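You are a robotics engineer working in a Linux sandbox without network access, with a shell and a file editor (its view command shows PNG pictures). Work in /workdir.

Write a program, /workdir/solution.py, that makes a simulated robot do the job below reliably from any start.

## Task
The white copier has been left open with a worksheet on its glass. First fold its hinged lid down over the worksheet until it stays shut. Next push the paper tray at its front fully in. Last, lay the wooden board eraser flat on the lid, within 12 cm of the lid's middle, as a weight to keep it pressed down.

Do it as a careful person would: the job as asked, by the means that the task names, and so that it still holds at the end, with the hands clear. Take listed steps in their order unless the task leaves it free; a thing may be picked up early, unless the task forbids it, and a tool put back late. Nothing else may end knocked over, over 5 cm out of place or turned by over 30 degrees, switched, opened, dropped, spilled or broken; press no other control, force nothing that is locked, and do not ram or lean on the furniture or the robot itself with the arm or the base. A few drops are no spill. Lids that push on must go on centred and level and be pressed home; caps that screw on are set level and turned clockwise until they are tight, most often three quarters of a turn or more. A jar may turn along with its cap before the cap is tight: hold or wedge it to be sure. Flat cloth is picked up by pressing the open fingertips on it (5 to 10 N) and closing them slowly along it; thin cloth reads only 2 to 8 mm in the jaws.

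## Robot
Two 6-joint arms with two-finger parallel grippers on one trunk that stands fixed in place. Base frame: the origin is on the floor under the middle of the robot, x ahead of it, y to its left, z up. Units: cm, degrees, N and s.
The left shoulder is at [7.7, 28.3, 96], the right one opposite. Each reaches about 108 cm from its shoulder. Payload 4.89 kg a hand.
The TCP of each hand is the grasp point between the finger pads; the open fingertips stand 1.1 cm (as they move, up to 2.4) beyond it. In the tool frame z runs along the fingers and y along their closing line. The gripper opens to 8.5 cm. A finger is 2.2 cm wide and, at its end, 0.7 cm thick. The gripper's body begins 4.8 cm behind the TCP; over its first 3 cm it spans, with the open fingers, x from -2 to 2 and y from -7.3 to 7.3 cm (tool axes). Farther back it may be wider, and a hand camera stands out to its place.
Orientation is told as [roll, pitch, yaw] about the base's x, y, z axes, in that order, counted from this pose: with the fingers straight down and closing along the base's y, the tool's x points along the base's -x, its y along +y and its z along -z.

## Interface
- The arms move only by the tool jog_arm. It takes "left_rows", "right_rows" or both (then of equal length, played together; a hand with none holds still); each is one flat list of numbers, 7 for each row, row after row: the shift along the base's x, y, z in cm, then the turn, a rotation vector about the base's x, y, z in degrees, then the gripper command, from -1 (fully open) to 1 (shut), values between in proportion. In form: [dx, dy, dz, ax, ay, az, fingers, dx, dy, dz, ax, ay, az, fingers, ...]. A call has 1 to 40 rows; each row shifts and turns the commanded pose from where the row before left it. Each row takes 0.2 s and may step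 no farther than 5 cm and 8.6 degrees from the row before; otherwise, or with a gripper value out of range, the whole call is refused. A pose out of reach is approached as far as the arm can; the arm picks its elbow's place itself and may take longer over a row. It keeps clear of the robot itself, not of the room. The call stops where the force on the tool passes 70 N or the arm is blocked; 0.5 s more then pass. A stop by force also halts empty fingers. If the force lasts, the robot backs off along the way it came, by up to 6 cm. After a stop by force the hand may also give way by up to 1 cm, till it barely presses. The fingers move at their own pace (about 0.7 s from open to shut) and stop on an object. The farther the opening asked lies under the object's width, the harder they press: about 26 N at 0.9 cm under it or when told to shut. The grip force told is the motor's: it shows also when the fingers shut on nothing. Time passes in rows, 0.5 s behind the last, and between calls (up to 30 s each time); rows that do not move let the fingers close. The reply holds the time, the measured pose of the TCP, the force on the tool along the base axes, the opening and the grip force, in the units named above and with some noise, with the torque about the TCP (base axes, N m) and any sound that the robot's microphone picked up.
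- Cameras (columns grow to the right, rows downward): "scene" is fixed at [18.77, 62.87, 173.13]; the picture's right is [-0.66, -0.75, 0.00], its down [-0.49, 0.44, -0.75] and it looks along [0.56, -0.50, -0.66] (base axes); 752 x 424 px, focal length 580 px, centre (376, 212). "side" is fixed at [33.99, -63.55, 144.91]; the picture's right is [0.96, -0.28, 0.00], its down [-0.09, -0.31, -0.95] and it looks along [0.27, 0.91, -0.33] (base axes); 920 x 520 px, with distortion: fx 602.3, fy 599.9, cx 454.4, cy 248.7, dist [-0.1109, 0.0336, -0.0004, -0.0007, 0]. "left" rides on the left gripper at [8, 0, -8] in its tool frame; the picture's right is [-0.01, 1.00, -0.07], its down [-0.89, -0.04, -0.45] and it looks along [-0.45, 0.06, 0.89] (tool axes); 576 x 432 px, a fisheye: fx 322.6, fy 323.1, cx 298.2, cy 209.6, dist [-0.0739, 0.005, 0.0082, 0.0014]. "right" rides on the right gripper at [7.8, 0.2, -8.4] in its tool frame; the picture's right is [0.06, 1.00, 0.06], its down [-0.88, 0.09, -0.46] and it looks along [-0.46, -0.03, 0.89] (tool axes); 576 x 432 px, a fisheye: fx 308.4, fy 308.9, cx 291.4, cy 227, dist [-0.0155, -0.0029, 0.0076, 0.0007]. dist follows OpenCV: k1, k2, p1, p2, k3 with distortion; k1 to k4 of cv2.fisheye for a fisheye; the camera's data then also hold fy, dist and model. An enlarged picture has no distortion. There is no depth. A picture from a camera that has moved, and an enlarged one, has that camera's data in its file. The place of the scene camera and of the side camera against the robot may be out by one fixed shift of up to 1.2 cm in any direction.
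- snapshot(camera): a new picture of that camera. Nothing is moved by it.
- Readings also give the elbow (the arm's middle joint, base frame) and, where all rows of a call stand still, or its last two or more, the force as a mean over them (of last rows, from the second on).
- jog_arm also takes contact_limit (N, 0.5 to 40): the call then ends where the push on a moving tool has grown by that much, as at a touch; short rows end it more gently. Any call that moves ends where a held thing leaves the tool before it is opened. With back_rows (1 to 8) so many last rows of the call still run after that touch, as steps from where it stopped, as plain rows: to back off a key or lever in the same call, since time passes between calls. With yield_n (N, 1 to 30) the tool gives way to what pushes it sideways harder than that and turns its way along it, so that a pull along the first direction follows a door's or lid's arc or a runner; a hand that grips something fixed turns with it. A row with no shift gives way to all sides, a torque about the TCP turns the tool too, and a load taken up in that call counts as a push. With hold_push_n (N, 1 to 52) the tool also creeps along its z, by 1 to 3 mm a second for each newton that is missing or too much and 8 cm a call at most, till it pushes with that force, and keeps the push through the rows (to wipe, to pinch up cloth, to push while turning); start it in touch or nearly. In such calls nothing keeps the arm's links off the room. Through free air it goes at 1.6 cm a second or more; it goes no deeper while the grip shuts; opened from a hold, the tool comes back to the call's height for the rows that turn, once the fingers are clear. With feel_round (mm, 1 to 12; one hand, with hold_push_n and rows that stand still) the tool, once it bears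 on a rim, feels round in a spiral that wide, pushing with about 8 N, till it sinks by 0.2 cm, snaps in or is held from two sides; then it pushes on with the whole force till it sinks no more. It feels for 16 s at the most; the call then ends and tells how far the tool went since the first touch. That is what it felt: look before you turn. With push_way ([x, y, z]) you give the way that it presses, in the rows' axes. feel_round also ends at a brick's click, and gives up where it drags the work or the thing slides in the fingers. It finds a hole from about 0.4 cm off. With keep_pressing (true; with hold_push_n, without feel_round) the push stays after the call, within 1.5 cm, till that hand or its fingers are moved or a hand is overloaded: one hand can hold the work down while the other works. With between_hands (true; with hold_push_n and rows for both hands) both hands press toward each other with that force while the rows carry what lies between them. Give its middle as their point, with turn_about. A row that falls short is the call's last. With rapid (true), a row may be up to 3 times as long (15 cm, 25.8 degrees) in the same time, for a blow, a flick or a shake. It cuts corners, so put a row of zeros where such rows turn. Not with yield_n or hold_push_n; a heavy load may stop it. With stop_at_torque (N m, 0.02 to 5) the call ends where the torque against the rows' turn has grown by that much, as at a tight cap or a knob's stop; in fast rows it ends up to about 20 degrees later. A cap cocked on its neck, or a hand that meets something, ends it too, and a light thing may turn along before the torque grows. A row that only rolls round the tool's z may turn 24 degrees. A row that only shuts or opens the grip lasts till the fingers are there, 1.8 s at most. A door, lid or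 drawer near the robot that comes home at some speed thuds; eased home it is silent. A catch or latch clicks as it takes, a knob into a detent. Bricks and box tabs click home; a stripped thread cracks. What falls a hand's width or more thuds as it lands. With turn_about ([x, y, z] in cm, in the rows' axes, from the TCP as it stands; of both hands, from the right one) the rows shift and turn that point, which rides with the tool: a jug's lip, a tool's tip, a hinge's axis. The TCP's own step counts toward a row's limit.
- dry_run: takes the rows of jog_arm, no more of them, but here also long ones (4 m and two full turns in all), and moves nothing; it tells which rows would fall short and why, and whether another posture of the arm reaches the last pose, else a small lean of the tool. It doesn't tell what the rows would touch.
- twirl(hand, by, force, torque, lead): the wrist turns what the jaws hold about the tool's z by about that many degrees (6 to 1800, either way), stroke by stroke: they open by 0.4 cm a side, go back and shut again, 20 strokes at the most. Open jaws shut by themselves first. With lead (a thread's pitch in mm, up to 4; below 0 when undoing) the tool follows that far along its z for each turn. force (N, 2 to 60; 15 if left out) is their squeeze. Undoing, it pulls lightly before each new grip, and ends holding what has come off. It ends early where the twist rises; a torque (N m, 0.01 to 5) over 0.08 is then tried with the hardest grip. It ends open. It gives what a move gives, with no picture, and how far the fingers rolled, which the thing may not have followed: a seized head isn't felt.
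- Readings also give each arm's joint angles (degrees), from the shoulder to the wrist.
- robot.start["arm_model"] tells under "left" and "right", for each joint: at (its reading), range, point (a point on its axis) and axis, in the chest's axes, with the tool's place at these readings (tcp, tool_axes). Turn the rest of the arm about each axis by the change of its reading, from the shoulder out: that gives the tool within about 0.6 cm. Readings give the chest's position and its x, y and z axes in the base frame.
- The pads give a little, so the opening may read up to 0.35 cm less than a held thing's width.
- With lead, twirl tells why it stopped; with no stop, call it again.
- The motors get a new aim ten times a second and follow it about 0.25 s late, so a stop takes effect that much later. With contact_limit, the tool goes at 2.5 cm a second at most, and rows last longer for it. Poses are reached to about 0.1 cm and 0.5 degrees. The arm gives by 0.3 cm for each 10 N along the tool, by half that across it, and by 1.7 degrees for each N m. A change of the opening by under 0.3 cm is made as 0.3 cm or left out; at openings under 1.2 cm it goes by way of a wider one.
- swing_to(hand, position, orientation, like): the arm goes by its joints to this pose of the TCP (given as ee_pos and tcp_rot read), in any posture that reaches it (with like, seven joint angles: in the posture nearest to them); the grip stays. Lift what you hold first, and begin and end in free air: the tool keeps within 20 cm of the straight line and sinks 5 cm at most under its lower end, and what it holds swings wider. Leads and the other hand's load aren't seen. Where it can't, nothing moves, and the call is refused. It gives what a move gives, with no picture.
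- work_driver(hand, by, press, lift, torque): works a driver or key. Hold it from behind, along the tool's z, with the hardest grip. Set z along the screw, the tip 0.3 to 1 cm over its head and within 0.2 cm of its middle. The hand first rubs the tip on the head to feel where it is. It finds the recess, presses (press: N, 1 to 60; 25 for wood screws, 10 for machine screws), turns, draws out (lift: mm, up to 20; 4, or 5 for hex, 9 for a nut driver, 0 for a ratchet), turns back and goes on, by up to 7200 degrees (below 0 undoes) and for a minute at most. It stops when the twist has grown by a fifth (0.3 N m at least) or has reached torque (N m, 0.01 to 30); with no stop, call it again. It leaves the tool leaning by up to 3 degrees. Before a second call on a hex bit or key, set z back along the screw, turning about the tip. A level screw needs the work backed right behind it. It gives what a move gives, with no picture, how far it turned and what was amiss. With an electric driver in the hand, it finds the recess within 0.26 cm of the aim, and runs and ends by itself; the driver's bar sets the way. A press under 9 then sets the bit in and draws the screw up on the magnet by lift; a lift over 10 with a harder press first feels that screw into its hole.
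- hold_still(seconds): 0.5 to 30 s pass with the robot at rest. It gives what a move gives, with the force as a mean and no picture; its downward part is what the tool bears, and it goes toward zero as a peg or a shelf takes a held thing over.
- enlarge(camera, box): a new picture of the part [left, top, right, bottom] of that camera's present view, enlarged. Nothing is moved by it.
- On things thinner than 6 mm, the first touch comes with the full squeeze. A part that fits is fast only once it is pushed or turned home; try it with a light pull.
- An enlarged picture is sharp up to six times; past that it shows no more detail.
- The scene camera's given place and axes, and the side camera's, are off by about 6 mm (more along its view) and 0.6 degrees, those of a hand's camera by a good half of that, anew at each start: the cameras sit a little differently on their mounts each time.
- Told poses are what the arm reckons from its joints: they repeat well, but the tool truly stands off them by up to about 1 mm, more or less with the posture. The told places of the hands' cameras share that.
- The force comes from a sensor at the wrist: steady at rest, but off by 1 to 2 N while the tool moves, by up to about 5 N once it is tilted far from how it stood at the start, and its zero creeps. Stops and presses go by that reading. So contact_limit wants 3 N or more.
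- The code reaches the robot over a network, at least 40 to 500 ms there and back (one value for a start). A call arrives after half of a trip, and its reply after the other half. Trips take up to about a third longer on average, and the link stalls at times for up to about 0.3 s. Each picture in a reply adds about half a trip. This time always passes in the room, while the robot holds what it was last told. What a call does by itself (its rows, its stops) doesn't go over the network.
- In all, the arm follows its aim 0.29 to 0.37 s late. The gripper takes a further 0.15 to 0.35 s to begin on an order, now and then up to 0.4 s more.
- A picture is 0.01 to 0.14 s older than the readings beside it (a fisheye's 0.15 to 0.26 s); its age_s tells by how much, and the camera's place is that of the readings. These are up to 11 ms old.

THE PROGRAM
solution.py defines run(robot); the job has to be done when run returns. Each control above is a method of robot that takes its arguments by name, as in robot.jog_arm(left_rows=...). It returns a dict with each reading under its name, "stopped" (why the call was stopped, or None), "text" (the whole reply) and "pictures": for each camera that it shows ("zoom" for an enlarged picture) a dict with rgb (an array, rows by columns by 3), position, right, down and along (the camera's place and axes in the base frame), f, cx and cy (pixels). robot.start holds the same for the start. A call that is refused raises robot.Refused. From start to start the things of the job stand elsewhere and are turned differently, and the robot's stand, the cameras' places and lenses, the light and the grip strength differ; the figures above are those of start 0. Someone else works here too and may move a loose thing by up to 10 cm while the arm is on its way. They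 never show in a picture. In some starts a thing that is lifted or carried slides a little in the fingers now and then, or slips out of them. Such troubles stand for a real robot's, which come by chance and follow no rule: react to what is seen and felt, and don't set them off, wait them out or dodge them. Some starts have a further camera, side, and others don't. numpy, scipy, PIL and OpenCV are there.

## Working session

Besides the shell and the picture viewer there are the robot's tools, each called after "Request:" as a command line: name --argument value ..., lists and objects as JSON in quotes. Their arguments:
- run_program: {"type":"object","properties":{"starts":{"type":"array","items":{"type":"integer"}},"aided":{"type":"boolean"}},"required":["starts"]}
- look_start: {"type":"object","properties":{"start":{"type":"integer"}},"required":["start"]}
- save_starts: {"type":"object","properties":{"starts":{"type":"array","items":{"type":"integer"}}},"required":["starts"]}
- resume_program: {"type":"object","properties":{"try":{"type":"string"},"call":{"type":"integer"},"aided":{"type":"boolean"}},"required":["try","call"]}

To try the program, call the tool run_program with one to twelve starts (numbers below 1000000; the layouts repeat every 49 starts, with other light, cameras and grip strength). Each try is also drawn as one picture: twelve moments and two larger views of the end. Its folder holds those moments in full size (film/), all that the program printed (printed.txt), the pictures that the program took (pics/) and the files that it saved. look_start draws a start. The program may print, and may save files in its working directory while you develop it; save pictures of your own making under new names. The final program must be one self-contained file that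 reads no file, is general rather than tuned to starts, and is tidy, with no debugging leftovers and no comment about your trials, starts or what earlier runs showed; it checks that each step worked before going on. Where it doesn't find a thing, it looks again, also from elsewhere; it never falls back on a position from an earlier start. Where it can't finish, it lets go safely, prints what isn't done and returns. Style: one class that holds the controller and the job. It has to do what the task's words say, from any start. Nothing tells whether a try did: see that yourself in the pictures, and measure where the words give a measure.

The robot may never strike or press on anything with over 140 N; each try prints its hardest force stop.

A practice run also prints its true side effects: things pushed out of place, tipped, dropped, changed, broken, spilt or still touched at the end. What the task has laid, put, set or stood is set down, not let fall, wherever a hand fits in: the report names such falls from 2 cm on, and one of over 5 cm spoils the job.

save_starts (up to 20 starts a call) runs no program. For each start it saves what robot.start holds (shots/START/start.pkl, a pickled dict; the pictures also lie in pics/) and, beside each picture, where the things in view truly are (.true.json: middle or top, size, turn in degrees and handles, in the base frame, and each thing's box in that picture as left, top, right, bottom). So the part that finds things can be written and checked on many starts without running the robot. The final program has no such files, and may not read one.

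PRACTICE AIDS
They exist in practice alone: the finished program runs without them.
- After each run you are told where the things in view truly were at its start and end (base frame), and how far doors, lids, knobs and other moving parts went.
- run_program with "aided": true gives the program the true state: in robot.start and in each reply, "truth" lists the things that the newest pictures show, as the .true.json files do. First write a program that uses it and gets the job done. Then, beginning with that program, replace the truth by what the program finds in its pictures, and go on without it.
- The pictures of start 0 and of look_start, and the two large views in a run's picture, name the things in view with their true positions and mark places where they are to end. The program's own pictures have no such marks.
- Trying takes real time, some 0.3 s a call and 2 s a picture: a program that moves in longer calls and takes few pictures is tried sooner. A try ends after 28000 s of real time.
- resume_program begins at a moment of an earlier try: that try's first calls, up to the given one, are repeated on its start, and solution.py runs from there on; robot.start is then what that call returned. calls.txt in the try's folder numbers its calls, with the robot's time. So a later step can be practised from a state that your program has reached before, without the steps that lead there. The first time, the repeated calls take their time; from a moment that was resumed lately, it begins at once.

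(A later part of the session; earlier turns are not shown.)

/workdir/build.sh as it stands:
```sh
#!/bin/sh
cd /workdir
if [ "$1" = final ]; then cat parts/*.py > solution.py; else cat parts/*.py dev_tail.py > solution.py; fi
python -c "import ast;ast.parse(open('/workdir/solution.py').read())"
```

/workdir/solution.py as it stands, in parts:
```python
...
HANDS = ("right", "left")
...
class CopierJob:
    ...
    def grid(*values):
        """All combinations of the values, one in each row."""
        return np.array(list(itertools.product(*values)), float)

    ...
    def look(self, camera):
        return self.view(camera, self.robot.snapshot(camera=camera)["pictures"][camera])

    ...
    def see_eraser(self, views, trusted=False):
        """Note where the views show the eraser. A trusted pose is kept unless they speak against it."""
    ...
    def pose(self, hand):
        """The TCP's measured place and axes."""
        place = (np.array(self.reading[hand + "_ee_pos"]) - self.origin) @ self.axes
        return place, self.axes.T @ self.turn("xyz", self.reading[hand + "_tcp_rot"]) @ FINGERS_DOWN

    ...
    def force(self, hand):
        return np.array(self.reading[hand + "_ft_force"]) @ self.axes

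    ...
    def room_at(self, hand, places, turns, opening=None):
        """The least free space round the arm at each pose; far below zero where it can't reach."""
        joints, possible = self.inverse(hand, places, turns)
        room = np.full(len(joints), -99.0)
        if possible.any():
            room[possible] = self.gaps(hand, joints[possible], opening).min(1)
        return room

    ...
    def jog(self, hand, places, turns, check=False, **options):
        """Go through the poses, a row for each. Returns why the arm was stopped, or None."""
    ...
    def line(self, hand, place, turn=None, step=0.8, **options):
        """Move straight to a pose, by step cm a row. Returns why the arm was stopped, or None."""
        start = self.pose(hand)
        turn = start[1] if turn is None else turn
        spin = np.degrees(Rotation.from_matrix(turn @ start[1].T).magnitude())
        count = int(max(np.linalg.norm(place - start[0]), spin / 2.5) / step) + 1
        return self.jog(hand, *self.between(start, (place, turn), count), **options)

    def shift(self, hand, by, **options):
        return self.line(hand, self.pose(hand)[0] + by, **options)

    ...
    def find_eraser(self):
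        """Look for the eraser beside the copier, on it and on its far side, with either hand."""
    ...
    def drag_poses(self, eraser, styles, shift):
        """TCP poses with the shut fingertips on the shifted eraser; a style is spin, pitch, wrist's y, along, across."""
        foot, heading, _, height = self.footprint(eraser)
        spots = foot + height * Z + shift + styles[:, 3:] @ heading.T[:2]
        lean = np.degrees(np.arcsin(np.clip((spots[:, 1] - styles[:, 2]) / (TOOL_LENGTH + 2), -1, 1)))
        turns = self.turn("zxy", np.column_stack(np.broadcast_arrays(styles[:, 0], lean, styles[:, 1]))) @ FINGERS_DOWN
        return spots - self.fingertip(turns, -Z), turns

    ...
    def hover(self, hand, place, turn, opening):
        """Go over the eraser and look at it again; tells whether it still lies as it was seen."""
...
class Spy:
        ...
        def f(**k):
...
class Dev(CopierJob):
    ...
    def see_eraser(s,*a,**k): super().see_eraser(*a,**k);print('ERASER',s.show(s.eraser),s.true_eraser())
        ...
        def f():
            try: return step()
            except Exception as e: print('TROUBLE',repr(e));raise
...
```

```bash
cd /workdir && sed -n '/^DRAG/,/^GRASP/p' runs/021_start72/printed.txt | grep -v " fit" | cut -c1-190 | head -24; for s in 30 20; do sed -n '/^PICK/,/^WITHD/p' runs/021_start$s/printed.txt | cut -c1-120 | grep -v "view\|plan"; done | head -75
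```

```text
DRAG right [-30.    0.  -23.7   0.    0. ] [-5.05 -1.23  0.  ]
  plan 12 0.1s room 1.28
  98.4 r 9 [-14.08 -25.76   5.25] F [0.7 1.2 0.8] op 0.0 gap 3.68 
  103.7 r 14 [-15.3  -31.2   -3.19] F [0.6 0.7 0.7] op 0.0 gap 1.38 15
   view 18 right
ERASER [-15.91 -30.83 -10.48] 5 tilt 0  TRUE [-15.98 -30.74 -10.52] 5 tilt 0 0
  108.5 r 20 [-15.31 -31.21  -6.26] F [0.7 1.1 1.8] op 0.0 gap 1.43 4 stopped in row 19 (right hand): the force on the tool changed by as mu
  113.5 r 21 [-20.26 -32.14  -6.12] F [3.3 4.5 9.4] op 0.0 gap 1.64 
  115.6 r 4 [-20.38 -32.28  -3.61] F [0.8 0.6 0. ] op 0.0 gap 1.61 15
   view 19 right
ERASER [-16.18 -30.85 -10.47] 5 tilt 0  TRUE [-16.19 -30.83 -10.52] 5 tilt 0 0
GRASP merit 0.28 room 0.60 right [  0.    6.  -11.5  -1.3   0.    0. ] 6.5 0.2s
DRAG right [-30.    0.  -23.7   0.    0. ] [-4.82 -1.15  0.  ]
  plan 8 0.1s room 1.27
  123.6 r 12 [-15.59 -31.31  -3.1 ] F [0.5 0.7 0. ] op 0.0 gap 1.29 15
   view 20 right
ERASER [-16.15 -30.83 -10.46] 5 tilt 0  TRUE [-16.19 -30.83 -10.52] 5 tilt 0 0
  128.7 r 21 [-15.57 -31.28  -6.26] F [0.6 1.  1. ] op 0.0 gap 1.49 4 stopped in row 20 (right hand): the force on the tool changed by as mu
  133.8 r 21 [-20.35 -32.33  -6.25] F [3.6 2.8 7.2] op 0.0 gap 1.64 
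  135.8 r 4 [-20.44 -32.41  -3.63] F [0.7 0.6 0.1] op 0.0 gap 1.61 15
   view 21 right
ERASER [-16.32 -30.87 -10.46] 5 tilt 0  TRUE [-16.39 -30.83 -10.52] 5 tilt 0 0
GRASP merit 0.29 room 0.61 right [  0.   -2.  -12.   -1.3   0.    0. ] 6.5 0.2s
DRAG right [-30.    0.  -22.9   0.    0. ] [-4.68 -1.13  0.  ]
PICK
  123.2 r 4 [-25.72 -29.43  -3.65] F [-0.8 -0.9  0.5] op 7.04 gap 1.06 
  125.3 r 4 [-26.2  -28.66  -2.84] F [-1.  -1.7  1.3] op 7.0 gap 2.82 15
  128.3 r 9 [-27.85 -29.33  -2.8 ] F [-1.3 -2.   1.8] op 7.04 gap 2.73 
  131.2 r 9 [-28.61 -28.2   -4.54] F [-1.5 -1.8  1.7] op 7.04 gap 1.68 15
    fit [-23.4  -28.66 -10.5 ] 17 tilt 0 shown 64 share 0.97 backing 6.1
    fit [-23.41 -28.66 -10.49] 17 tilt 0 shown 64 share 0.97 backing 6.1
    fit [-30.4 -36.4   1.7] 0 tilt 0 shown 0 share 0.00 backing 0.0
ERASER [-23.4  -28.66 -10.5 ] 17 tilt 0  TRUE [-23.61 -28.72 -10.46] 17 tilt 0 0
  132.8 r 1 [-28.61 -28.2   -4.52] F [-1.4 -1.7  1.7] op 7.0 gap 1.71 7
  135.9 r 11 [-28.16 -29.57  -8.45] F [-1.9 -1.6  1.4] op 7.0 gap 1.61 7
  139.3 r 9 [-28.15 -29.42  -7.97] F [-3.9  2.  13.2] op 4.92 gap 1.65 
  141.0 r 4 [-28.15 -29.42  -7.97] F [-3.8  2.3 13.6] op 4.92 gap 1.71 
  143.7 r 8 [-28.52 -28.3   -5.08] F [-1.9 -2.1  0.6] op 4.72 gap 1.53 15
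LAY
    fit [-23.71 -27.73  -7.59] 17 tilt 1 shown 27 share 0.66 backing 1.7
HELD [-3.6   0.    4.07] [-3.6   0.    4.07] [-23.71 -27.75  -7.55] 17 tilt 0  TRUE [-23.83 -27.61  -7.56] 18 tilt 0 13
  160.6 r 31 [-19.21  -4.57   7.7 ] F [-1.9 -1.3  0.4] op 4.72 gap 3.42 12
    fit [-14.42  -4.02   5.2 ] 17 tilt 1 shown 36 share 0.26 backing 0.0
    fit [-15.4   -2.62   9.88] 46 tilt 56 shown 6 share 0.00 backing 0.0
    fit [-15.37  -3.24   7.78] 34 tilt 40 shown 31 share 0.33 backing 0.3
    fit [-14.77  -3.29   6.99] 28 tilt 29 shown 39 share 0.27 backing 1.2
    fit [-14.5   -3.5    5.33] 22 tilt 10 shown 37 share 0.56 backing 3.6
    fit [-14.3   -3.82   4.94] 18 tilt 12 shown 39 share 0.95 backing 3.7
    fit [-14.31  -3.81   4.94] 18 tilt 12 shown 39 share 0.95 backing 3.6
    fit [-15.72  -5.09   3.4 ] 6 tilt 32 shown 8 share 0.80 backing 0.0
    fit [-16.46  -5.28   2.93] -0 tilt 41 shown 27 share 0.41 backing 0.0
    fit [-17.34  -5.56   2.95] -15 tilt 57 shown 22 share 0.17 backing 0.4
HELD [-3.6   0.    4.07] [-3.66  0.26  4.33] [-14.3   -3.82   4.94] 18 tilt 12  TRUE [-14.57  -3.89   5.04] 18 tilt 0 13
  163.2 r 6 [-19.09  -5.32   7.1 ] F [-1.5 -0.7 -0.1] op 4.72 gap 2.46 8
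  168.5 r 25 [-19.06  -5.34   4.49] F [-1.8 -0.5  2. ] op 4.72 gap -0.14 7 stopped in row 22 (right hand): the force on 
  171.8 r 9 [-19.06  -5.34   4.48] F [-1.7 -0.3  1. ] op 6.72 gap 1.68 
  174.5 r 6 [-19.22  -4.81   8.9 ] F [-1.4 -0.3  0.8] op 6.72 gap 6.38 15
    fit [-10.4   30.27 -10.5 ] 1 tilt 0 shown 11 share 0.08 backing 0.0
    fit [-14.5   -4.06   1.69] 18 tilt 0 shown 64 share 0.97 backing 6.8
ERASER [-14.5   -4.06   1.69] 18 tilt 0  TRUE [-14.59  -4.09   1.74] 18 tilt 0 0
WITHDRAW
PICK
  120.1 r 13 [-24.59 -25.67   4.15] F [-0.  -0.8 -0.7] op 0.0 gap 2.68 15
  122.3 r 5 [-26.9  -17.93  10.07] F [-0.1 -1.  -0.7] op 0.0 gap 6.98 
  125.1 r 4 [-26.9  -17.96  10.05] F [ 0.2 -0.9 -0.8] op 8.53 gap 6.98 
  131.3 r 24 [-30.69 -29.78   0.3 ] F [-0.1 -2.2 -1.1] op 8.53 gap 2.55 
  134.8 r 7 [-29.49 -28.76  -4.86] F [ 0.3 -2.3 -1.1] op 8.53 gap 1.34 15
    fit [-23.6  -29.8  -10.49] -14 tilt 0 shown 59 share 0.97 backing 0.6
    fit [-28.16 -28.64 -10.47] -0 tilt 0 shown 46 share 0.48 backing 0.1
    fit [-30.4 -36.4   1.7] 0 tilt 0 shown 0 share 0.00 backing 0.0
ERASER [-23.59 -29.78 -10.49] -14 tilt 0  TRUE [-23.57 -29.68 -10.44] -15 tilt 0 0
  136.4 r 1 [-29.49 -28.76  -4.86] F [ 0.1 -2.4 -1.1] op 8.53 gap 1.34 7
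  139.8 r 12 [-29.68 -29.29  -9.28] F [ 0.5 -2.1 -1.5] op 8.53 gap 1.44 7
  144.2 r 9 [-29.63 -29.34  -9.26] F [ 0.4 -2.1 -0.8] op 4.79 gap 1.37 
  145.9 r 4 [-29.64 -29.34  -9.26] F [ 0.8 -1.9 -0.8] op 4.79 gap 1.37 
  148.6 r 9 [-29.59 -28.74  -4.9 ] F [ 0.5 -1.8 -2. ] op 4.73 gap 1.81 15
LAY
    fit [-23.81 -30.33  -5.96] -14 tilt 2 shown 49 share 0.53 backing 0.3
    fit [-25.81 -29.4   -1.73] -6 tilt 62 shown 15 share 0.47 backing 0.0
    fit [-24.85 -29.71  -2.49] -9 tilt 47 shown 23 share 0.32 backing 0.0
    fit [-24.15 -29.99  -3.53] -11 tilt 32 shown 31 share 0.24 backing 0.0
    fit [-22.88 -30.45  -4.78] -12 tilt 15 shown 50 share 0.96 backing 0.1
    fit [-22.86 -30.53  -5.62] -15 tilt 6 shown 56 share 0.97 backing 0.1
    fit [-24.16 -30.36  -7.58] -16 tilt 14 shown 35 share 0.19 backing 0.0
    fit [-24.96 -30.27  -8.71] -17 tilt 30 shown 31 share 0.21 backing 0.0
    fit [-26.05 -30.07  -9.58] -19 tilt 45 shown 35 share 0.30 backing 0.0
    fit [-28.14 -30.46 -10.28] -23 tilt 62 shown 36 share 0.18 backing 1.9
HELD [-2.    0.    5.73] [-2.89  0.    6.38] [-22.86 -30.53  -5.62] -15 tilt 6  TRUE [-23.17 -30.08  -6.14] -10 tilt 0 2
  166.2 r 32 [-20.92  -2.26   6.64] F [ 0.6 -2.1 -1.4] op 4.69 gap 3.35 12
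    fit [-14.27  -3.97   5.25] -15 tilt 0 shown 55 share 0.96 backing 0.1
HELD [-2.89  0.    6.38] [-2.89  0.    6.38] [-14.27  -3.97   5.24] -15 tilt 0  TRUE [-14.63  -3.46   4.76] -10 tilt 0 6
  168.0 r 2 [-21.08  -2.27   5.64] F [ 0.6 -1.8 -1.5] op 4.69 gap 2.47 8
  172.2 r 25 [-21.06  -2.22   4.03] F [ 0.1 -2.   1.1] op 4.69 gap 0.90 7 stopped in row 17 (right hand): the force on t
  175.8 r 14 [-21.19  -2.25   3.16] F [ 0.1 -1.8  0.8] op 4.73 gap 0.05 15 stopped in row 14 (right hand): the force on 
  179.1 r 9 [-21.16  -2.28   3.06] F [ 0.4 -1.8 -1.3] op 6.77 gap 0.73 
  181.8 r 6 [-21.09  -2.07   7.61] F [ 0.5 -1.9 -1. ] op 6.77 gap 5.51 15
    fit [-30.4 -36.4 -10.5] 0 tilt 0 shown 0 share 0.00 backing 0.0
    fit [-14.94  -3.54   1.68] -9 tilt 0 shown 64 share 0.97 backing 1.0
ERASER None  TRUE [-14.73  -3.46   1.76] -9 tilt 0 0
```

```bash
cd /workdir && cat > probe2.py <<'EOF'

def probe(s):
    s.find_eraser();sg=-1
    for F,pitch in ((7,-10),(14,-10),(25,-10),(38,-10),(14,-45),(3,-10)):
        e=s.eraser;sh=(-3 if e[0][0]>-18 else 3)*X
        st=s.grid(range(-150,181,30),range(-60,31,10),(-32,-30,*np.arange(-28.5,-20,.6),-18),[0],[0]);opt=[]
        for h in HANDS:
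            r=np.min([s.room_at(h,*s.drag_poses(e,st,p+u*Z),0.) for p in (0,sh) for u in (0,3)],0)
            m=np.minimum(r,1)-abs(st[:,1]-pitch)/200;opt.append((m.max()+.1*(h==s.working),r[m.argmax()],h,st[m.argmax()]))
        _,r,h,style=max(opt,key=lambda o:o[0])
        P,T=s.drag_poses(e,style[None],0);s.hover(h,P[0]+3*Z,T[0],0.);s.reading=s.robot.hold_still(seconds=.5);f0=s.force(h)
        s.line(h,P[0]-Z,T[0],step=.15,contact_limit=4);p=s.pose(h)[0]
        s.jog(h,np.vstack([[p]*8,np.linspace(p,p+sh,10)[1:]]),T[0],hold_push_n=F,push_way=[0,0,-1]);f=s.force(h)-f0
        s.shift(h,3*Z);s.see_eraser([s.look(h)])
        if s.eraser is None: s.find_eraser()
        print('PROBE',F,style[:3],f,'mu %.2f'%(np.hypot(*f[:2])/f[2]),'moved',s.eraser[0]-e[0])
Dev.lay_eraser=probe
EOF
./build.sh; cat probe2.py >> solution.py
```

```text
(no output)
```

Request:
run_program --starts '[72]' --aided true

```text
start 72: the program ran to its end; ended at 222 s after 101 calls; force stops 0; side effects: none; picture: runs/022_start72/film.png
truly, at the start (base frame, cm): copier lid middle [92.8, -20.6, 103.2], turned to 51.9 degrees (shut 0.0, open 80.0); copier paper tray middle [73.9, -16.9, 81.2], slid to 9.05 (shut 0.0, open 22.0); board eraser middle [87.3, -47.3, 81.9], turned 7.0 degrees
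truly, at the end (base frame, cm): copier lid middle [88.0, -20.7, 91.5], turned to -0.0 degrees (shut 0.0, open 80.0); copier paper tray middle [83.0, -16.7, 81.2], slid to 0.0 (shut 0.0, open 22.0); board eraser middle [87.6, -47.4, 81.9], turned 7.0 degrees
truly, parts that move: copier lid turns from 0 (shut) to 80 (open) degrees: 51.9 at the start, -0 to 51.9 on the way, -0 at the end; copier paper tray slides from 0 (shut) to 220 (open) mm: 90.5 at the start, -0 to 90.5 on the way, 0 at the end; copier power key slides from 0 (shut) to 3 (open) mm: -0 at the start, -0 to -0 on the way, -0 at the end; copier copy key slides from 0 (shut) to 3 (open) mm: -0 at the start, -0 to -0 on the way, -0 at the end
```

```bash
cd /workdir && grep -E "^(PROBE|CRASH|TROUBLE|  REF)" runs/022*/printed.txt; python - <<'EOF'
import re,glob,numpy as np
for f in sorted(glob.glob('/workdir/runs/021*/printed.txt')):
    L=open(f).read().split('\n')
    for i,l in enumerate(L):
        if ' 4 stopped' in l:
            g=lambda l:np.array(re.search(r'F \[(.*?)\]',l)[1].split(),float)
            d=g(L[i+1])-g(L[i+2]);print(f[18:26],d.round(1),'%.2f'%(np.hypot(*d[:2])/d[2]))
EOF
```

```text
PROBE 7 [-150.   -10.   -24.9] [ 4.   -0.02  6.1 ] mu 0.66 moved [-0.07 -0.05 -0.01]
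PROBE 14 [-150.   -10.   -24.9] [ 5.    0.05 13.2 ] mu 0.38 moved [-2.56  0.09 -0.01]
PROBE 25 [-150.   -10.   -24.9] [-8.82 -0.63 25.6 ] mu 0.35 moved [ 2.89 -0.19 -0.  ]
PROBE 38 [-150.   -10.   -24.9] [ 2.52  0.52 39.1 ] mu 0.07 moved [-2.61  0.02  0.  ]
PROBE 14 [-150.   -50.   -24.9] [-8.92 -0.53 15.3 ] mu 0.58 moved [ 2.68  0.02 -0.  ]
PROBE 3 [-150.   -10.   -24.9] [1.44 1.16 2.5 ] mu 0.74 moved [-0.07  0.    0.01]
start20/ [1.8 0.6 6.9] 0.27
start24/ [2.4 0.3 6.9] 0.35
start30/ [2.  0.4 6. ] 0.34
start32/ [0.5 0.  6.7] 0.07
start54/ [3.4 1.4 9. ] 0.41
start59/ [2.1 0.9 6.2] 0.37
start61/ [1.6 2.2 8. ] 0.34
start72/ [2.5 3.9 9.4] 0.49
start72/ [2.9 2.2 7.1] 0.51
start72/ [3.7 2.1 9.4] 0.45
start9/p [ 2.9 -0.5  7.5] 0.39
```

```bash
cd /workdir && ls && wc -l parts/* && cat build.sh && cat parts/00_head* parts/60_grasp* 
```

```text
aided_tail.py
base.py
brief.sh
build.sh
dev.py
dev_tail.py
edit.py
fitpush.py
g1.py
g2.py
g3.py
g4.py
g5.py
g6.py
g7.py
g8.py
kin.py
lib.py
mont.py
p1.py
p2.py
p3.py
p4.py
p5.py
parts
parts_nudge
pics
probe2.py
probe_tail.py
runs
shots
sim.py
solution.py
start0
summ.py
t.py
v
  121 parts/00_head.py
  111 parts/10_camera.py
  131 parts/15_copier_sight.py
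   86 parts/20_eraser_sight.py
  131 parts/30_arm.py
  199 parts/40_motion.py
   69 parts/45_view.py
   66 parts/50_copier_steps.py
   94 parts/60_grasp.py
  151 parts/70_eraser_steps.py
   42 parts/80_job.py
 1201 total
#!/bin/sh
cd /workdir
if [ "$1" = final ]; then cat parts/*.py > solution.py; else cat parts/*.py dev_tail.py > solution.py; fi
python -c "import ast;ast.parse(open('/workdir/solution.py').read())"
"""Shut the copier's lid, push its paper tray in and lay the board eraser on the lid.

The copier is found in the pictures, and all planning is done in its own frame: the origin is on
the lid's hinge, x runs from the copier's front to its back, y to the left and z up (cm, degrees).
"""
import itertools
from types import SimpleNamespace

import cv2
import numpy as np
from scipy.ndimage import gaussian_filter1d, map_coordinates
from scipy.optimize import least_squares, minimize
from scipy.spatial.transform import Rotation

X, Y, Z = np.eye(3)
HANDS = ("right", "left")
FINGERS_DOWN = np.diag([-1.0, 1.0, -1.0])

# The arms and their grippers.
UPPER_ARM, FOREARM, WRIST_ASIDE, WRIST_AHEAD, TOOL_LENGTH = 42.5, 39.2, 13.4, 10.0, 24.2
JOINTS_LOW = np.array([-160.0, -50.0, 16.0, -55.0, 35.0, -170.0])
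JOINTS_HIGH = np.array([160.0, 105.0, 146.0, 260.0, 135.0, 170.0])
CM_PER_DEGREE = np.array([1.2, 1.2, 0.9, 0.45, 0.4, 0.15])
ARM_BALLS = 25  # so many balls outline an arm without its hand
WIDE_OPEN = 8.5
HALF_FINGER = 1.1
DRAG_HOVER, DRAG_PRESS = 3.0, 7.0
LEAST_ROOM = 0.45
SEAT_ERROR = np.array([0.3, 0.3, 0.5, 0.006, 0.006, 0.006])  # of a camera on its mount, in cm and radians

# The copier's build.
BODY = (-28.5, 0.9, -21.5, 21.5, -12.2, -2.45)  # boxes are: x from, to, y from, to, z from, to
LID = (-28.5, 0.0, -21.5, 13.5, -1.8, 0.0)
OUTPUT_SHELF = (-36.0, -28.0, -13.0, 13.0, -9.3, -8.6)
GLASS = (-23.95, -1.1, -19.45, 10.95, -2.3, -2.3)
COPY_KEY, KEY_RADIUS = np.array([-22.5, 17.2, -1.95]), 1.45
CORNER_RADIUS = 0.6
LID_LENGTH, LID_THICKNESS, LID_SIDES = 28.6, 1.8, (-21.5, 13.5)
LID_HALF_OPEN = 45.0
LID_MIDDLE = np.array([-14.4, -4.0, 0.0])
TRAY = (-34.0, -16.0, -12.6, 12.6, -12.0, -9.6)
TRAY_HANDLE = np.array([-35.5, 0.0, -10.3])
SHELF_Z = -12.2
SHELF = (-27.0, 2.5, -33.7, 45.0, -14.0, SHELF_Z)
STRIP_SIGHT = np.array([-16.0, -23.5, -8.8])  # who sees this point sees all that lies there

# What stands round it.
COPIER_BOX = (-28.7, 1.0, -21.5, 21.5, -40.0, 0.0)
ROOM = np.array([
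    COPIER_BOX,
    OUTPUT_SHELF,
    (-29.5, 9.0, -33.7, 45.0, -200.0, -13.7),      # shelf, lowered to let the fingertips near
    (-29.0, 9.0, 23.0, 200.0, -200.0, 6.0),        # things on the left
    (3.0, 90.0, -200.0, 200.0, -200.0, 200.0),     # back wall
    (-0.5, 9.0, -34.0, -25.0, -20.0, 4.5),         # plug
    (-1.5, 9.0, 42.0, 200.0, 14.0, 200.0),         # picture on the back wall
    (-57.5, 90.0, -200.0, -43.1, -200.0, 200.0),   # side wall
    (-42.3, -6.2, -60.0, -40.4, 26.4, 200.0),      # pictures on the side wall
    (-34.0, -15.0, -60.0, -34.5, -200.0, -12.5),   # bag
    (-74.0, 0.0, -200.0, -49.0, -200.0, 200.0),    # window bay
    (-92.0, 0.0, -200.0, -62.0, -200.0, 200.0),
    (-200.0, 0.0, -200.0, -80.0, -200.0, 200.0),
])
TRUNK = np.array([(-16.0, 19.0, -58.0, 58.0, 0.0, 82.0), (-16.0, -2.0, -6.0, 6.0, 0.0, 190.0)])

# The eraser: a wooden block on a felt pad.
ERASER = np.array([11.0, 4.6, 3.4])
WOOD, EDGE_RADIUS = (-5.5, 5.5, -2.3, 2.3, -0.5, 1.7), 0.5
LYING = np.array([3, 3, 0.05, 0.002, 0.002, 0.6])  # how free its pose is as it lies, in cm and radians
GRIPPED = np.array([1.5, 0.5, 1.0, 0.12, 0.2, 0.04])  # and between the fingers
SWELL = 0.05  # how much larger or smaller it may look all round
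WK, WO = 340, 0.6


class CopierJob:
    """The controller of both arms and the job that they do."""

    def __init__(self, robot):
        self.robot = robot
        self.reading = robot.start
        self.origin, self.axes = np.zeros(3), np.eye(3)
        chest = np.array(robot.start["chest position"])
        self.base = {h: chest + robot.start["arm_model"][h]["point"][0] for h in HANDS}
        self.opening = {h: min(robot.start[h + "_opening"], WIDE_OPEN) for h in HANDS}
        self.asked = dict(self.opening)
        self.mount = {}
        for hand in HANDS:
            picture, (place, turn) = robot.start["pictures"][hand], self.pose(hand)
            self.mount[hand] = ((picture["position"] - place) @ turn, picture["along"] @ turn)
        self.camera_error = {name: np.zeros(6) for name in robot.start["pictures"]}
        self.white = {name: np.full(3, 210.0) for name in self.camera_error}
        self.home = {h: self.joints(h) for h in HANDS}
        self.lid_angle, self.tray_out = LID_HALF_OPEN, 0.0
        self.eraser = self.felt_height = self.strip = None
        self.held, self.loose, self.views, self.surveyed = {}, [], [], set()
        self.working = HANDS[0]
        self.random = np.random.default_rng(0)

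    # ---------------------------------------------------------------- geometry

    @staticmethod
    def turn(axes, degrees):
        """Rotation matrices for turns about the named fixed axes, in their order."""
        return Rotation.from_euler(axes, degrees, degrees=True).as_matrix()

    @staticmethod
    def grid(*values):
        """All combinations of the values, one in each row."""
        return np.array(list(itertools.product(*values)), float)

    @staticmethod
    def box_distance(points, boxes):
        """The signed distance from each point to the nearest of the boxes."""
        x, y, z = np.moveaxis(points, -1, 0).astype(np.float32, order="C")
        nearest = np.full(x.shape, np.inf, np.float32)
        for x0, x1, y0, y1, z0, z1 in np.asarray(boxes, np.float32):
            out = [np.maximum(lo - v, v - hi) for v, lo, hi in ((x, x0, x1), (y, y0, y1), (z, z0, z1))]
            inside = np.minimum(np.maximum(np.maximum(out[0], out[1]), out[2]), 0)
            nearest = np.minimum(nearest, np.sqrt(sum(np.maximum(o, 0) ** 2 for o in out)) + inside)
        return nearest.astype(float)

    # ---------------------------------------------------------------- choosing a grasp

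    def footprint(self, eraser):
        """The eraser's foot point, its heading as a turn about z, its width and its height."""
        middle, axes = eraser
        width, height = ERASER[1:] if abs(axes[2, 2]) > 0.7 else ERASER[:0:-1]
        heading = self.turn("z", np.degrees(np.arctan2(axes[1, 0], axes[0, 0])))
        return middle - height / 2 * Z, heading, width, height

    def grasp_poses(self, eraser, styles):
        """TCP poses and held widths for grasp styles: rows of flip, pitch, roll, shift along, across, up."""
        foot, heading, width, height = self.footprint(eraser)
        turns = heading @ self.turn("zyx", styles[:, :3]) @ FINGERS_DOWN
        roll = np.radians(styles[:, 2])
        spans = width * np.cos(roll) + (height - 0.8) * abs(np.sin(roll))
        tips = styles[:, 3:].copy()
        tips[:, 2] += 0.65 - 0.8 * abs(roll) + HALF_FINGER * abs(turns[:, 2, 0]) + (spans / 2 + 0.7) * abs(np.sin(roll))
        tips[:, 1] += (height / 2 + 0.4 - tips[:, 2]) * np.tan(roll)
        return foot + tips @ heading.T - self.finger_reach(spans)[:, None] * turns[..., 2], turns, spans

    def rate_grasps(self, eraser, styles):
        """The best of these grasps with either hand: its merit, free space, hand, style and opening."""
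        places, turns, spans = self.grasp_poses(eraser, styles)
        openings = np.minimum(np.round(2 * (spans + 1.7 + 2 * abs(styles[:, 4]))) / 2, WIDE_OPEN)
        flaw = (((styles[:, 1:] / (80, 24, 5.5, 2.2, 1.3)) ** 2).sum(1) + (styles[:, 2] / 26) ** 6
                + abs(styles[:, 2]) * (styles[:, 5] / 10 + abs(styles[:, 4]) / 60))
        options = []
        for hand, opening in itertools.product(HANDS, np.unique(openings)):
            rows = np.flatnonzero(openings == opening)
            room = self.room_at(hand, places[rows], turns[rows], opening)
            above = places[rows] + self.way_out(turns[rows])
            room = np.minimum(room, self.room_at(hand, above, turns[rows], opening))
            room[~self.inverse(hand, above + 8.5 * Z, turns[rows])[1]] -= 1.0
            merit = 1.6 * np.minimum(room, 1) + 0.35 * np.clip(room - 1, 0, 1.2) - 0.5 - 0.6 * flaw[rows]
            best = merit.argmax()
            options.append((merit[best], room[best], hand, styles[rows[best]], opening))
        return max(options, key=lambda option: option[0])

    def best_grasp(self, eraser):
        styles = self.grid((0, 180), range(-56, 57, 8), range(-24, 25, 3), (-3.6, -1.8, 0, 1.8, 3.6), (-1, 0, 1), (0, 0.5))
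        rough = self.rate_grasps(eraser, styles)[3]
        return self.rate_grasps(eraser, rough + self.grid([0], range(-6, 7, 2), np.arange(-2, 2.1, 0.5),
                                                          (-0.5, 0, 0.5), [0], [0]))

    @staticmethod
    def way_out(turns):
        """The shift, upward in the plane of the pads, that takes the fingers off the eraser."""
        across = turns[..., 1]
        return 4.5 * (Z - across * across[..., 2:])

    # ---------------------------------------------------------------- choosing a drag

    def better_places(self, eraser, merit):
        """Shifts along the shelf after which the eraser is easier to grasp, with their merits, the best first."""
        middle, axes = eraser
        options = []
        for goal in self.grid((-23.5, -21, -17, -12), (-28.6, -29.8, -31, -32), middle[2:]):
            edges = np.maximum(SHELF[0:4:2] - goal[:2] + (5, 3), 0).sum()
            if goal[1] + abs(axes[1]) @ ERASER / 2 < BODY[2] - 1:
                worth = min(self.best_grasp((goal, axes))[0], 1.2)
                options.append((worth - 0.08 * edges - 0.01 * np.linalg.norm(goal - middle), goal - middle))
        return sorted((option for option in options if option[0] > merit + 0.1), key=lambda option: -option[0])

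    def drag_poses(self, eraser, styles, shift):
        """TCP poses with the shut fingertips on the shifted eraser; a style is spin, pitch, wrist's y, along, across."""
        foot, heading, _, height = self.footprint(eraser)
        spots = foot + height * Z + shift + styles[:, 3:] @ heading.T[:2]
        lean = np.degrees(np.arcsin(np.clip((spots[:, 1] - styles[:, 2]) / (TOOL_LENGTH + 2), -1, 1)))
        turns = self.turn("zxy", np.column_stack(np.broadcast_arrays(styles[:, 0], lean, styles[:, 1]))) @ FINGERS_DOWN
        return spots - self.fingertip(turns, -Z), turns

    def best_drag(self, eraser, merit):
        """The most useful drag that a hand has room for, as hand, style and shift. None if there is none."""
        foot, heading = self.footprint(eraser)[:2]
        styles = self.grid(range(-150, 181, 30), range(-60, 21, 10), (-32, -30, *np.arange(-28.5, -18, 0.8)),
                           (-4, -2, 0, 2, 4), (-1, 0, 1))
        places, best = self.better_places(eraser, merit), (0.0, None)
        for hand in HANDS:
            at_start = self.room_at(hand, *self.drag_poses(eraser, styles, 0), 0.0)
            for (worth, shift), part in itertools.product(places, (1, 0.4)):
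                gain = part * (worth - max(merit, min(worth, 0) - 0.5)) * (1 if hand in self.surveyed else 0.8)
                if gain < best[0]:
                    continue
                spots = foot + styles[:, 3:] @ heading.T[:2]
                borne = (np.minimum(spots, spots + part * shift)[:, :2] > np.add(SHELF[0:4:2], 1)).all(1)
                fitting, room = (values[borne & (at_start > LEAST_ROOM)] for values in (styles, at_start))
                for way in (part * shift, part * shift / 2, DRAG_HOVER * Z, part * shift + DRAG_HOVER * Z):
                    if len(room):
                        room = np.minimum(room, self.room_at(hand, *self.drag_poses(eraser, fitting, way), 0.0))
                        fitting, room = fitting[room > LEAST_ROOM], room[room > LEAST_ROOM]
                scores = gain * (0.4 + np.minimum(room, 1.2) / 2 - ((fitting[:, [1, 3, 4]] / (150, 12, 3)) ** 2).sum(1))
                if scores.max(initial=0) > best[0]:
                    best = scores.max(), (hand, fitting[scores.argmax()], part * shift)
        return best[1]
```

```bash
cd /workdir && cat parts/70_eraser_steps* parts/80_job*
```

```text
    # ---------------------------------------------------------------- moving the eraser

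    @staticmethod
    def apart(one, two):
        """How far the eraser's ends lie apart between two of its poses."""
        return (np.linalg.norm(one[0] - two[0])
                + ERASER[0] / 2 * np.linalg.norm(np.cross(one[1][:, 0], two[1][:, 0])))

    def hover(self, hand, place, turn, opening):
        """Go over the eraser and look at it again; tells whether it still lies as it was seen."""
        expected, self.working = self.eraser, hand
        if hand not in self.surveyed:
            self.survey(hand, STRIP_SIGHT)
        joints = self.inverse(hand, place, turn)[0]
        self.make_way(hand, np.vstack([joints, *self.gate(hand, joints[0])]))
        if self.gaps(hand, self.joints(hand), opening).min() < 1.0:
            self.leave_strip(hand)
        self.set_jaws(hand, opening)
        self.go(hand, joints[0])
        self.see_eraser([self.look(hand)], trusted=True)
        return self.eraser is not None and self.apart(self.eraser, expected) < 0.7

    def leave_strip(self, hand):
        way = self.gate(hand, self.joints(hand))
        if way:
            self.go(hand, way[-1])

    def drag(self, hand, style, shift):
        """Rest the shut fingertips on the eraser and slide it along the shelf."""
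        ways = np.linspace(0 * shift, shift, int(np.linalg.norm(shift) / 0.35) + 2)
        places, turns = self.drag_poses(self.eraser, style[None], ways)
        if not self.hover(hand, places[0] + DRAG_HOVER * Z, turns[0], 0.0):
            return
        touched = self.line(hand, places[0] - Z, turns[0], step=0.2, contact_limit=4)
        higher = (self.pose(hand)[0] - places[0]) * Z
        if touched and higher[2] < 0.7:
            rows = np.maximum(np.arange(-5, len(ways)), 0)
            self.jog(hand, places[rows] + higher, turns[rows], hold_push_n=DRAG_PRESS, push_way=[0, 0, -1])
        self.shift(hand, DRAG_HOVER * Z, contact_limit=15)
        self.see_eraser([self.look(hand)])

    def holds(self, hand):
        return self.asked[hand] == 0 and self.opening[hand] > ERASER[2] - 0.8

    def pick(self, hand, style, opening):
        """Take the eraser by its long sides and raise it a little."""
        (place,), (turn,), _ = self.grasp_poses(self.eraser, style[None])
        if not self.hover(hand, place + self.way_out(turn), turn, opening):
            return
        (place,), (turn,), (span,) = self.grasp_poses(self.eraser, style[None])
        above = place + self.way_out(turn)
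        self.line(hand, above, turn, contact_limit=7)
        self.line(hand, place, turn, step=0.4, contact_limit=7)
        if np.linalg.norm(self.pose(hand)[0] - place) < 0.7:
            self.set_jaws(hand, span - 1.0, rows=6)
            self.set_jaws(hand, 0.0)
            if self.holds(hand) and self.opening[hand] < span + 0.9:
                self.held[hand] = (self.eraser[0] - self.pose(hand)[0]) @ turn * (1, 0, 1), turn.T @ self.eraser[1]
                self.note_eraser(None)
            else:
                self.set_jaws(hand, opening)
        self.line(hand, above, turn, step=0.5, contact_limit=15)
        if not self.held:
            self.see_eraser([self.look(hand)])

    def lay_pose(self, hand):
        """The TCP's pose that has the held eraser level on the lid, near the lid's middle."""
        middle, axes = self.held[hand]
        turn = self.pose(hand)[1]
        across = axes[:, abs(axes[1]).argmax()]
        up = turn @ np.cross(axes[:, 0], across)
        level = Rotation.align_vectors([Z], [up * np.sign(up[2])])[0].as_matrix() @ turn
        height = self.footprint((middle, level @ axes))[3]
        choices = self.grid((0, -2, -4, -6), (-6, -3, 0, 3, 6), range(-90, 91, 10))
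        turns = self.turn("z", choices[:, 2:]) @ level
        places = LID_MIDDLE + choices * (1, 1, 0) + height / 2 * Z - turns @ middle
        room = np.minimum(self.room_at(hand, places + 3.5 * Z, turns) - 3.5, self.room_at(hand, places, turns))
        bend = self.inverse(hand, places + 3.5 * Z, turns)[0][:, 2]
        merit = (3 * np.minimum(room, 0) - np.hypot(*choices[:, :2].T) / 8 - abs(choices[:, 2]) / 90
                 + np.minimum(bend, 30) / 30 - np.linalg.norm(places - self.pose(hand)[0], axis=1) / 20)
        if room[merit.argmax()] < -1.5:
            raise RuntimeError("the lid's middle is out of reach")
        return places[merit.argmax()], turns[merit.argmax()]

    def carry(self, hand):
        """Take the held eraser, low over the lid, to above where it is to lie."""
        (place, turn), (end, end_turn) = self.pose(hand), self.lay_pose(hand)
        end = end + 3.5 * Z
        corner = np.array([*place[:2], max(end[2], place[2])]), turn
        places, turns = map(np.concatenate, zip(self.between((place, turn), corner, 2),
                                                self.between(corner, (end, end_turn), 5)))
        joints, possible = self.inverse(hand, places, turns)
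        self.make_way(hand, joints[possible])
        return self.follow(hand, self.plan(hand, joints[-1], joints[:-1][possible[:-1]], berth=3.0), limit=12)

    def lay(self, hand):
        """Carry the eraser over the lid, set it down till it bears there, and let go."""
        for _ in range(4):
            if not self.holds(hand):
                break
            self.see_held(hand)
            place, turn = self.lay_pose(hand)
            if np.linalg.norm((self.pose(hand)[0] - place)[:2]) > 6:
                self.carry(hand)
                continue
            self.line(hand, place + 2.5 * Z, turn, contact_limit=8)
            for limit in (7, 15):
                if self.holds(hand) and self.pose(hand)[0][2] > place[2] + 0.4:
                    self.line(hand, place - 1.2 * Z, turn, step=0.15, contact_limit=limit)
            if self.pose(hand)[0][2] < place[2] + 1.2:
                break
        else:
            raise RuntimeError("the eraser could not be brought down on the lid")
        self.let_go(hand)
        self.see_eraser([self.look(hand)])

    def let_go(self, hand):
        """Open the fingers, if they still hold the eraser, and lift them off it."""
        (place, turn), (middle, axes) = self.pose(hand), self.held.pop(hand)
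        if self.holds(hand):
            self.set_jaws(hand, min(self.opening[hand] + 2.0, WIDE_OPEN), rows=6)
            self.shift(hand, self.way_out(turn), contact_limit=15)
            self.note_eraser((place + turn @ middle, turn @ axes))
            self.eraser = None

    def eraser_is_laid(self):
        middle, axes = self.eraser
        return (abs(axes[2, 2]) > 0.95 and abs(middle[2] - ERASER[2] / 2) < 0.7
                and np.linalg.norm((middle - LID_MIDDLE)[:2]) < 10.0)

    def lay_eraser(self):
        """Bring the eraser onto the lid; where no hand fits round it, first drag it to a better place."""
        drags = 0
        for _ in range(12):
            if self.held:
                self.lay(self.working)
            if self.eraser is None:
                self.find_eraser()
            if self.eraser_is_laid():
                return
            merit, room, *grasp = self.best_grasp(self.eraser)
            cramped = merit < 0.55 - 0.2 * drags or room < 0.85 - 0.1 * drags
            drag = self.best_drag(self.eraser, merit) if cramped and self.eraser[0][2] < 0 else None
            if drag:
                drags += 1
                self.drag(*drag)
            elif room > 0.1:
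                self.pick(*grasp)
            else:
                raise RuntimeError("no hand fits in beside the eraser")
        raise RuntimeError("the eraser did not come to lie on the lid")
    # ---------------------------------------------------------------- the job

    def withdraw(self):
        """Set down what is still held, and take both hands back to where they began."""
        for hand in list(self.held):
            if self.holds(hand):
                self.shift(hand, (SHELF_Z - self.pose(hand)[0][2]) * Z, step=0.3, contact_limit=6)
            self.let_go(hand)
        for hand in sorted(HANDS, key=lambda h: h != self.working):
            if self.box_distance(self.pose(hand)[0][None], [COPIER_BOX, OUTPUT_SHELF])[0] < 22:
                self.make_way(hand, self.home[hand][None])
                self.go(hand, self.home[hand])

    def attempt(self, step, tries):
        """Do a step, again if it goes wrong. Returns what was amiss the last time, or None."""
        trouble = None
        for _ in range(tries):
            try:
                return step()
            except (RuntimeError, self.robot.Refused) as error:
                trouble = str(error)
        return trouble

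    def work(self):
        trouble = self.attempt(self.find_copier, 1)
        if trouble:
            print(f"Nothing is done: {trouble}.")
            return
        steps = {"shut the lid": self.shut_lid, "push the tray in": self.push_tray,
                 "lay the eraser on the lid": self.lay_eraser}
        for index, step in enumerate(steps.values()):
            trouble = self.attempt(step, 3)
            if trouble:
                print(f"Not done: {', '.join(list(steps)[index:])} ({trouble}).")
                break
        trouble = self.attempt(self.withdraw, 3)
        if trouble:
            print(f"Not done: take the hands clear ({trouble}).")


def run(robot):
    CopierJob(robot).work()
```

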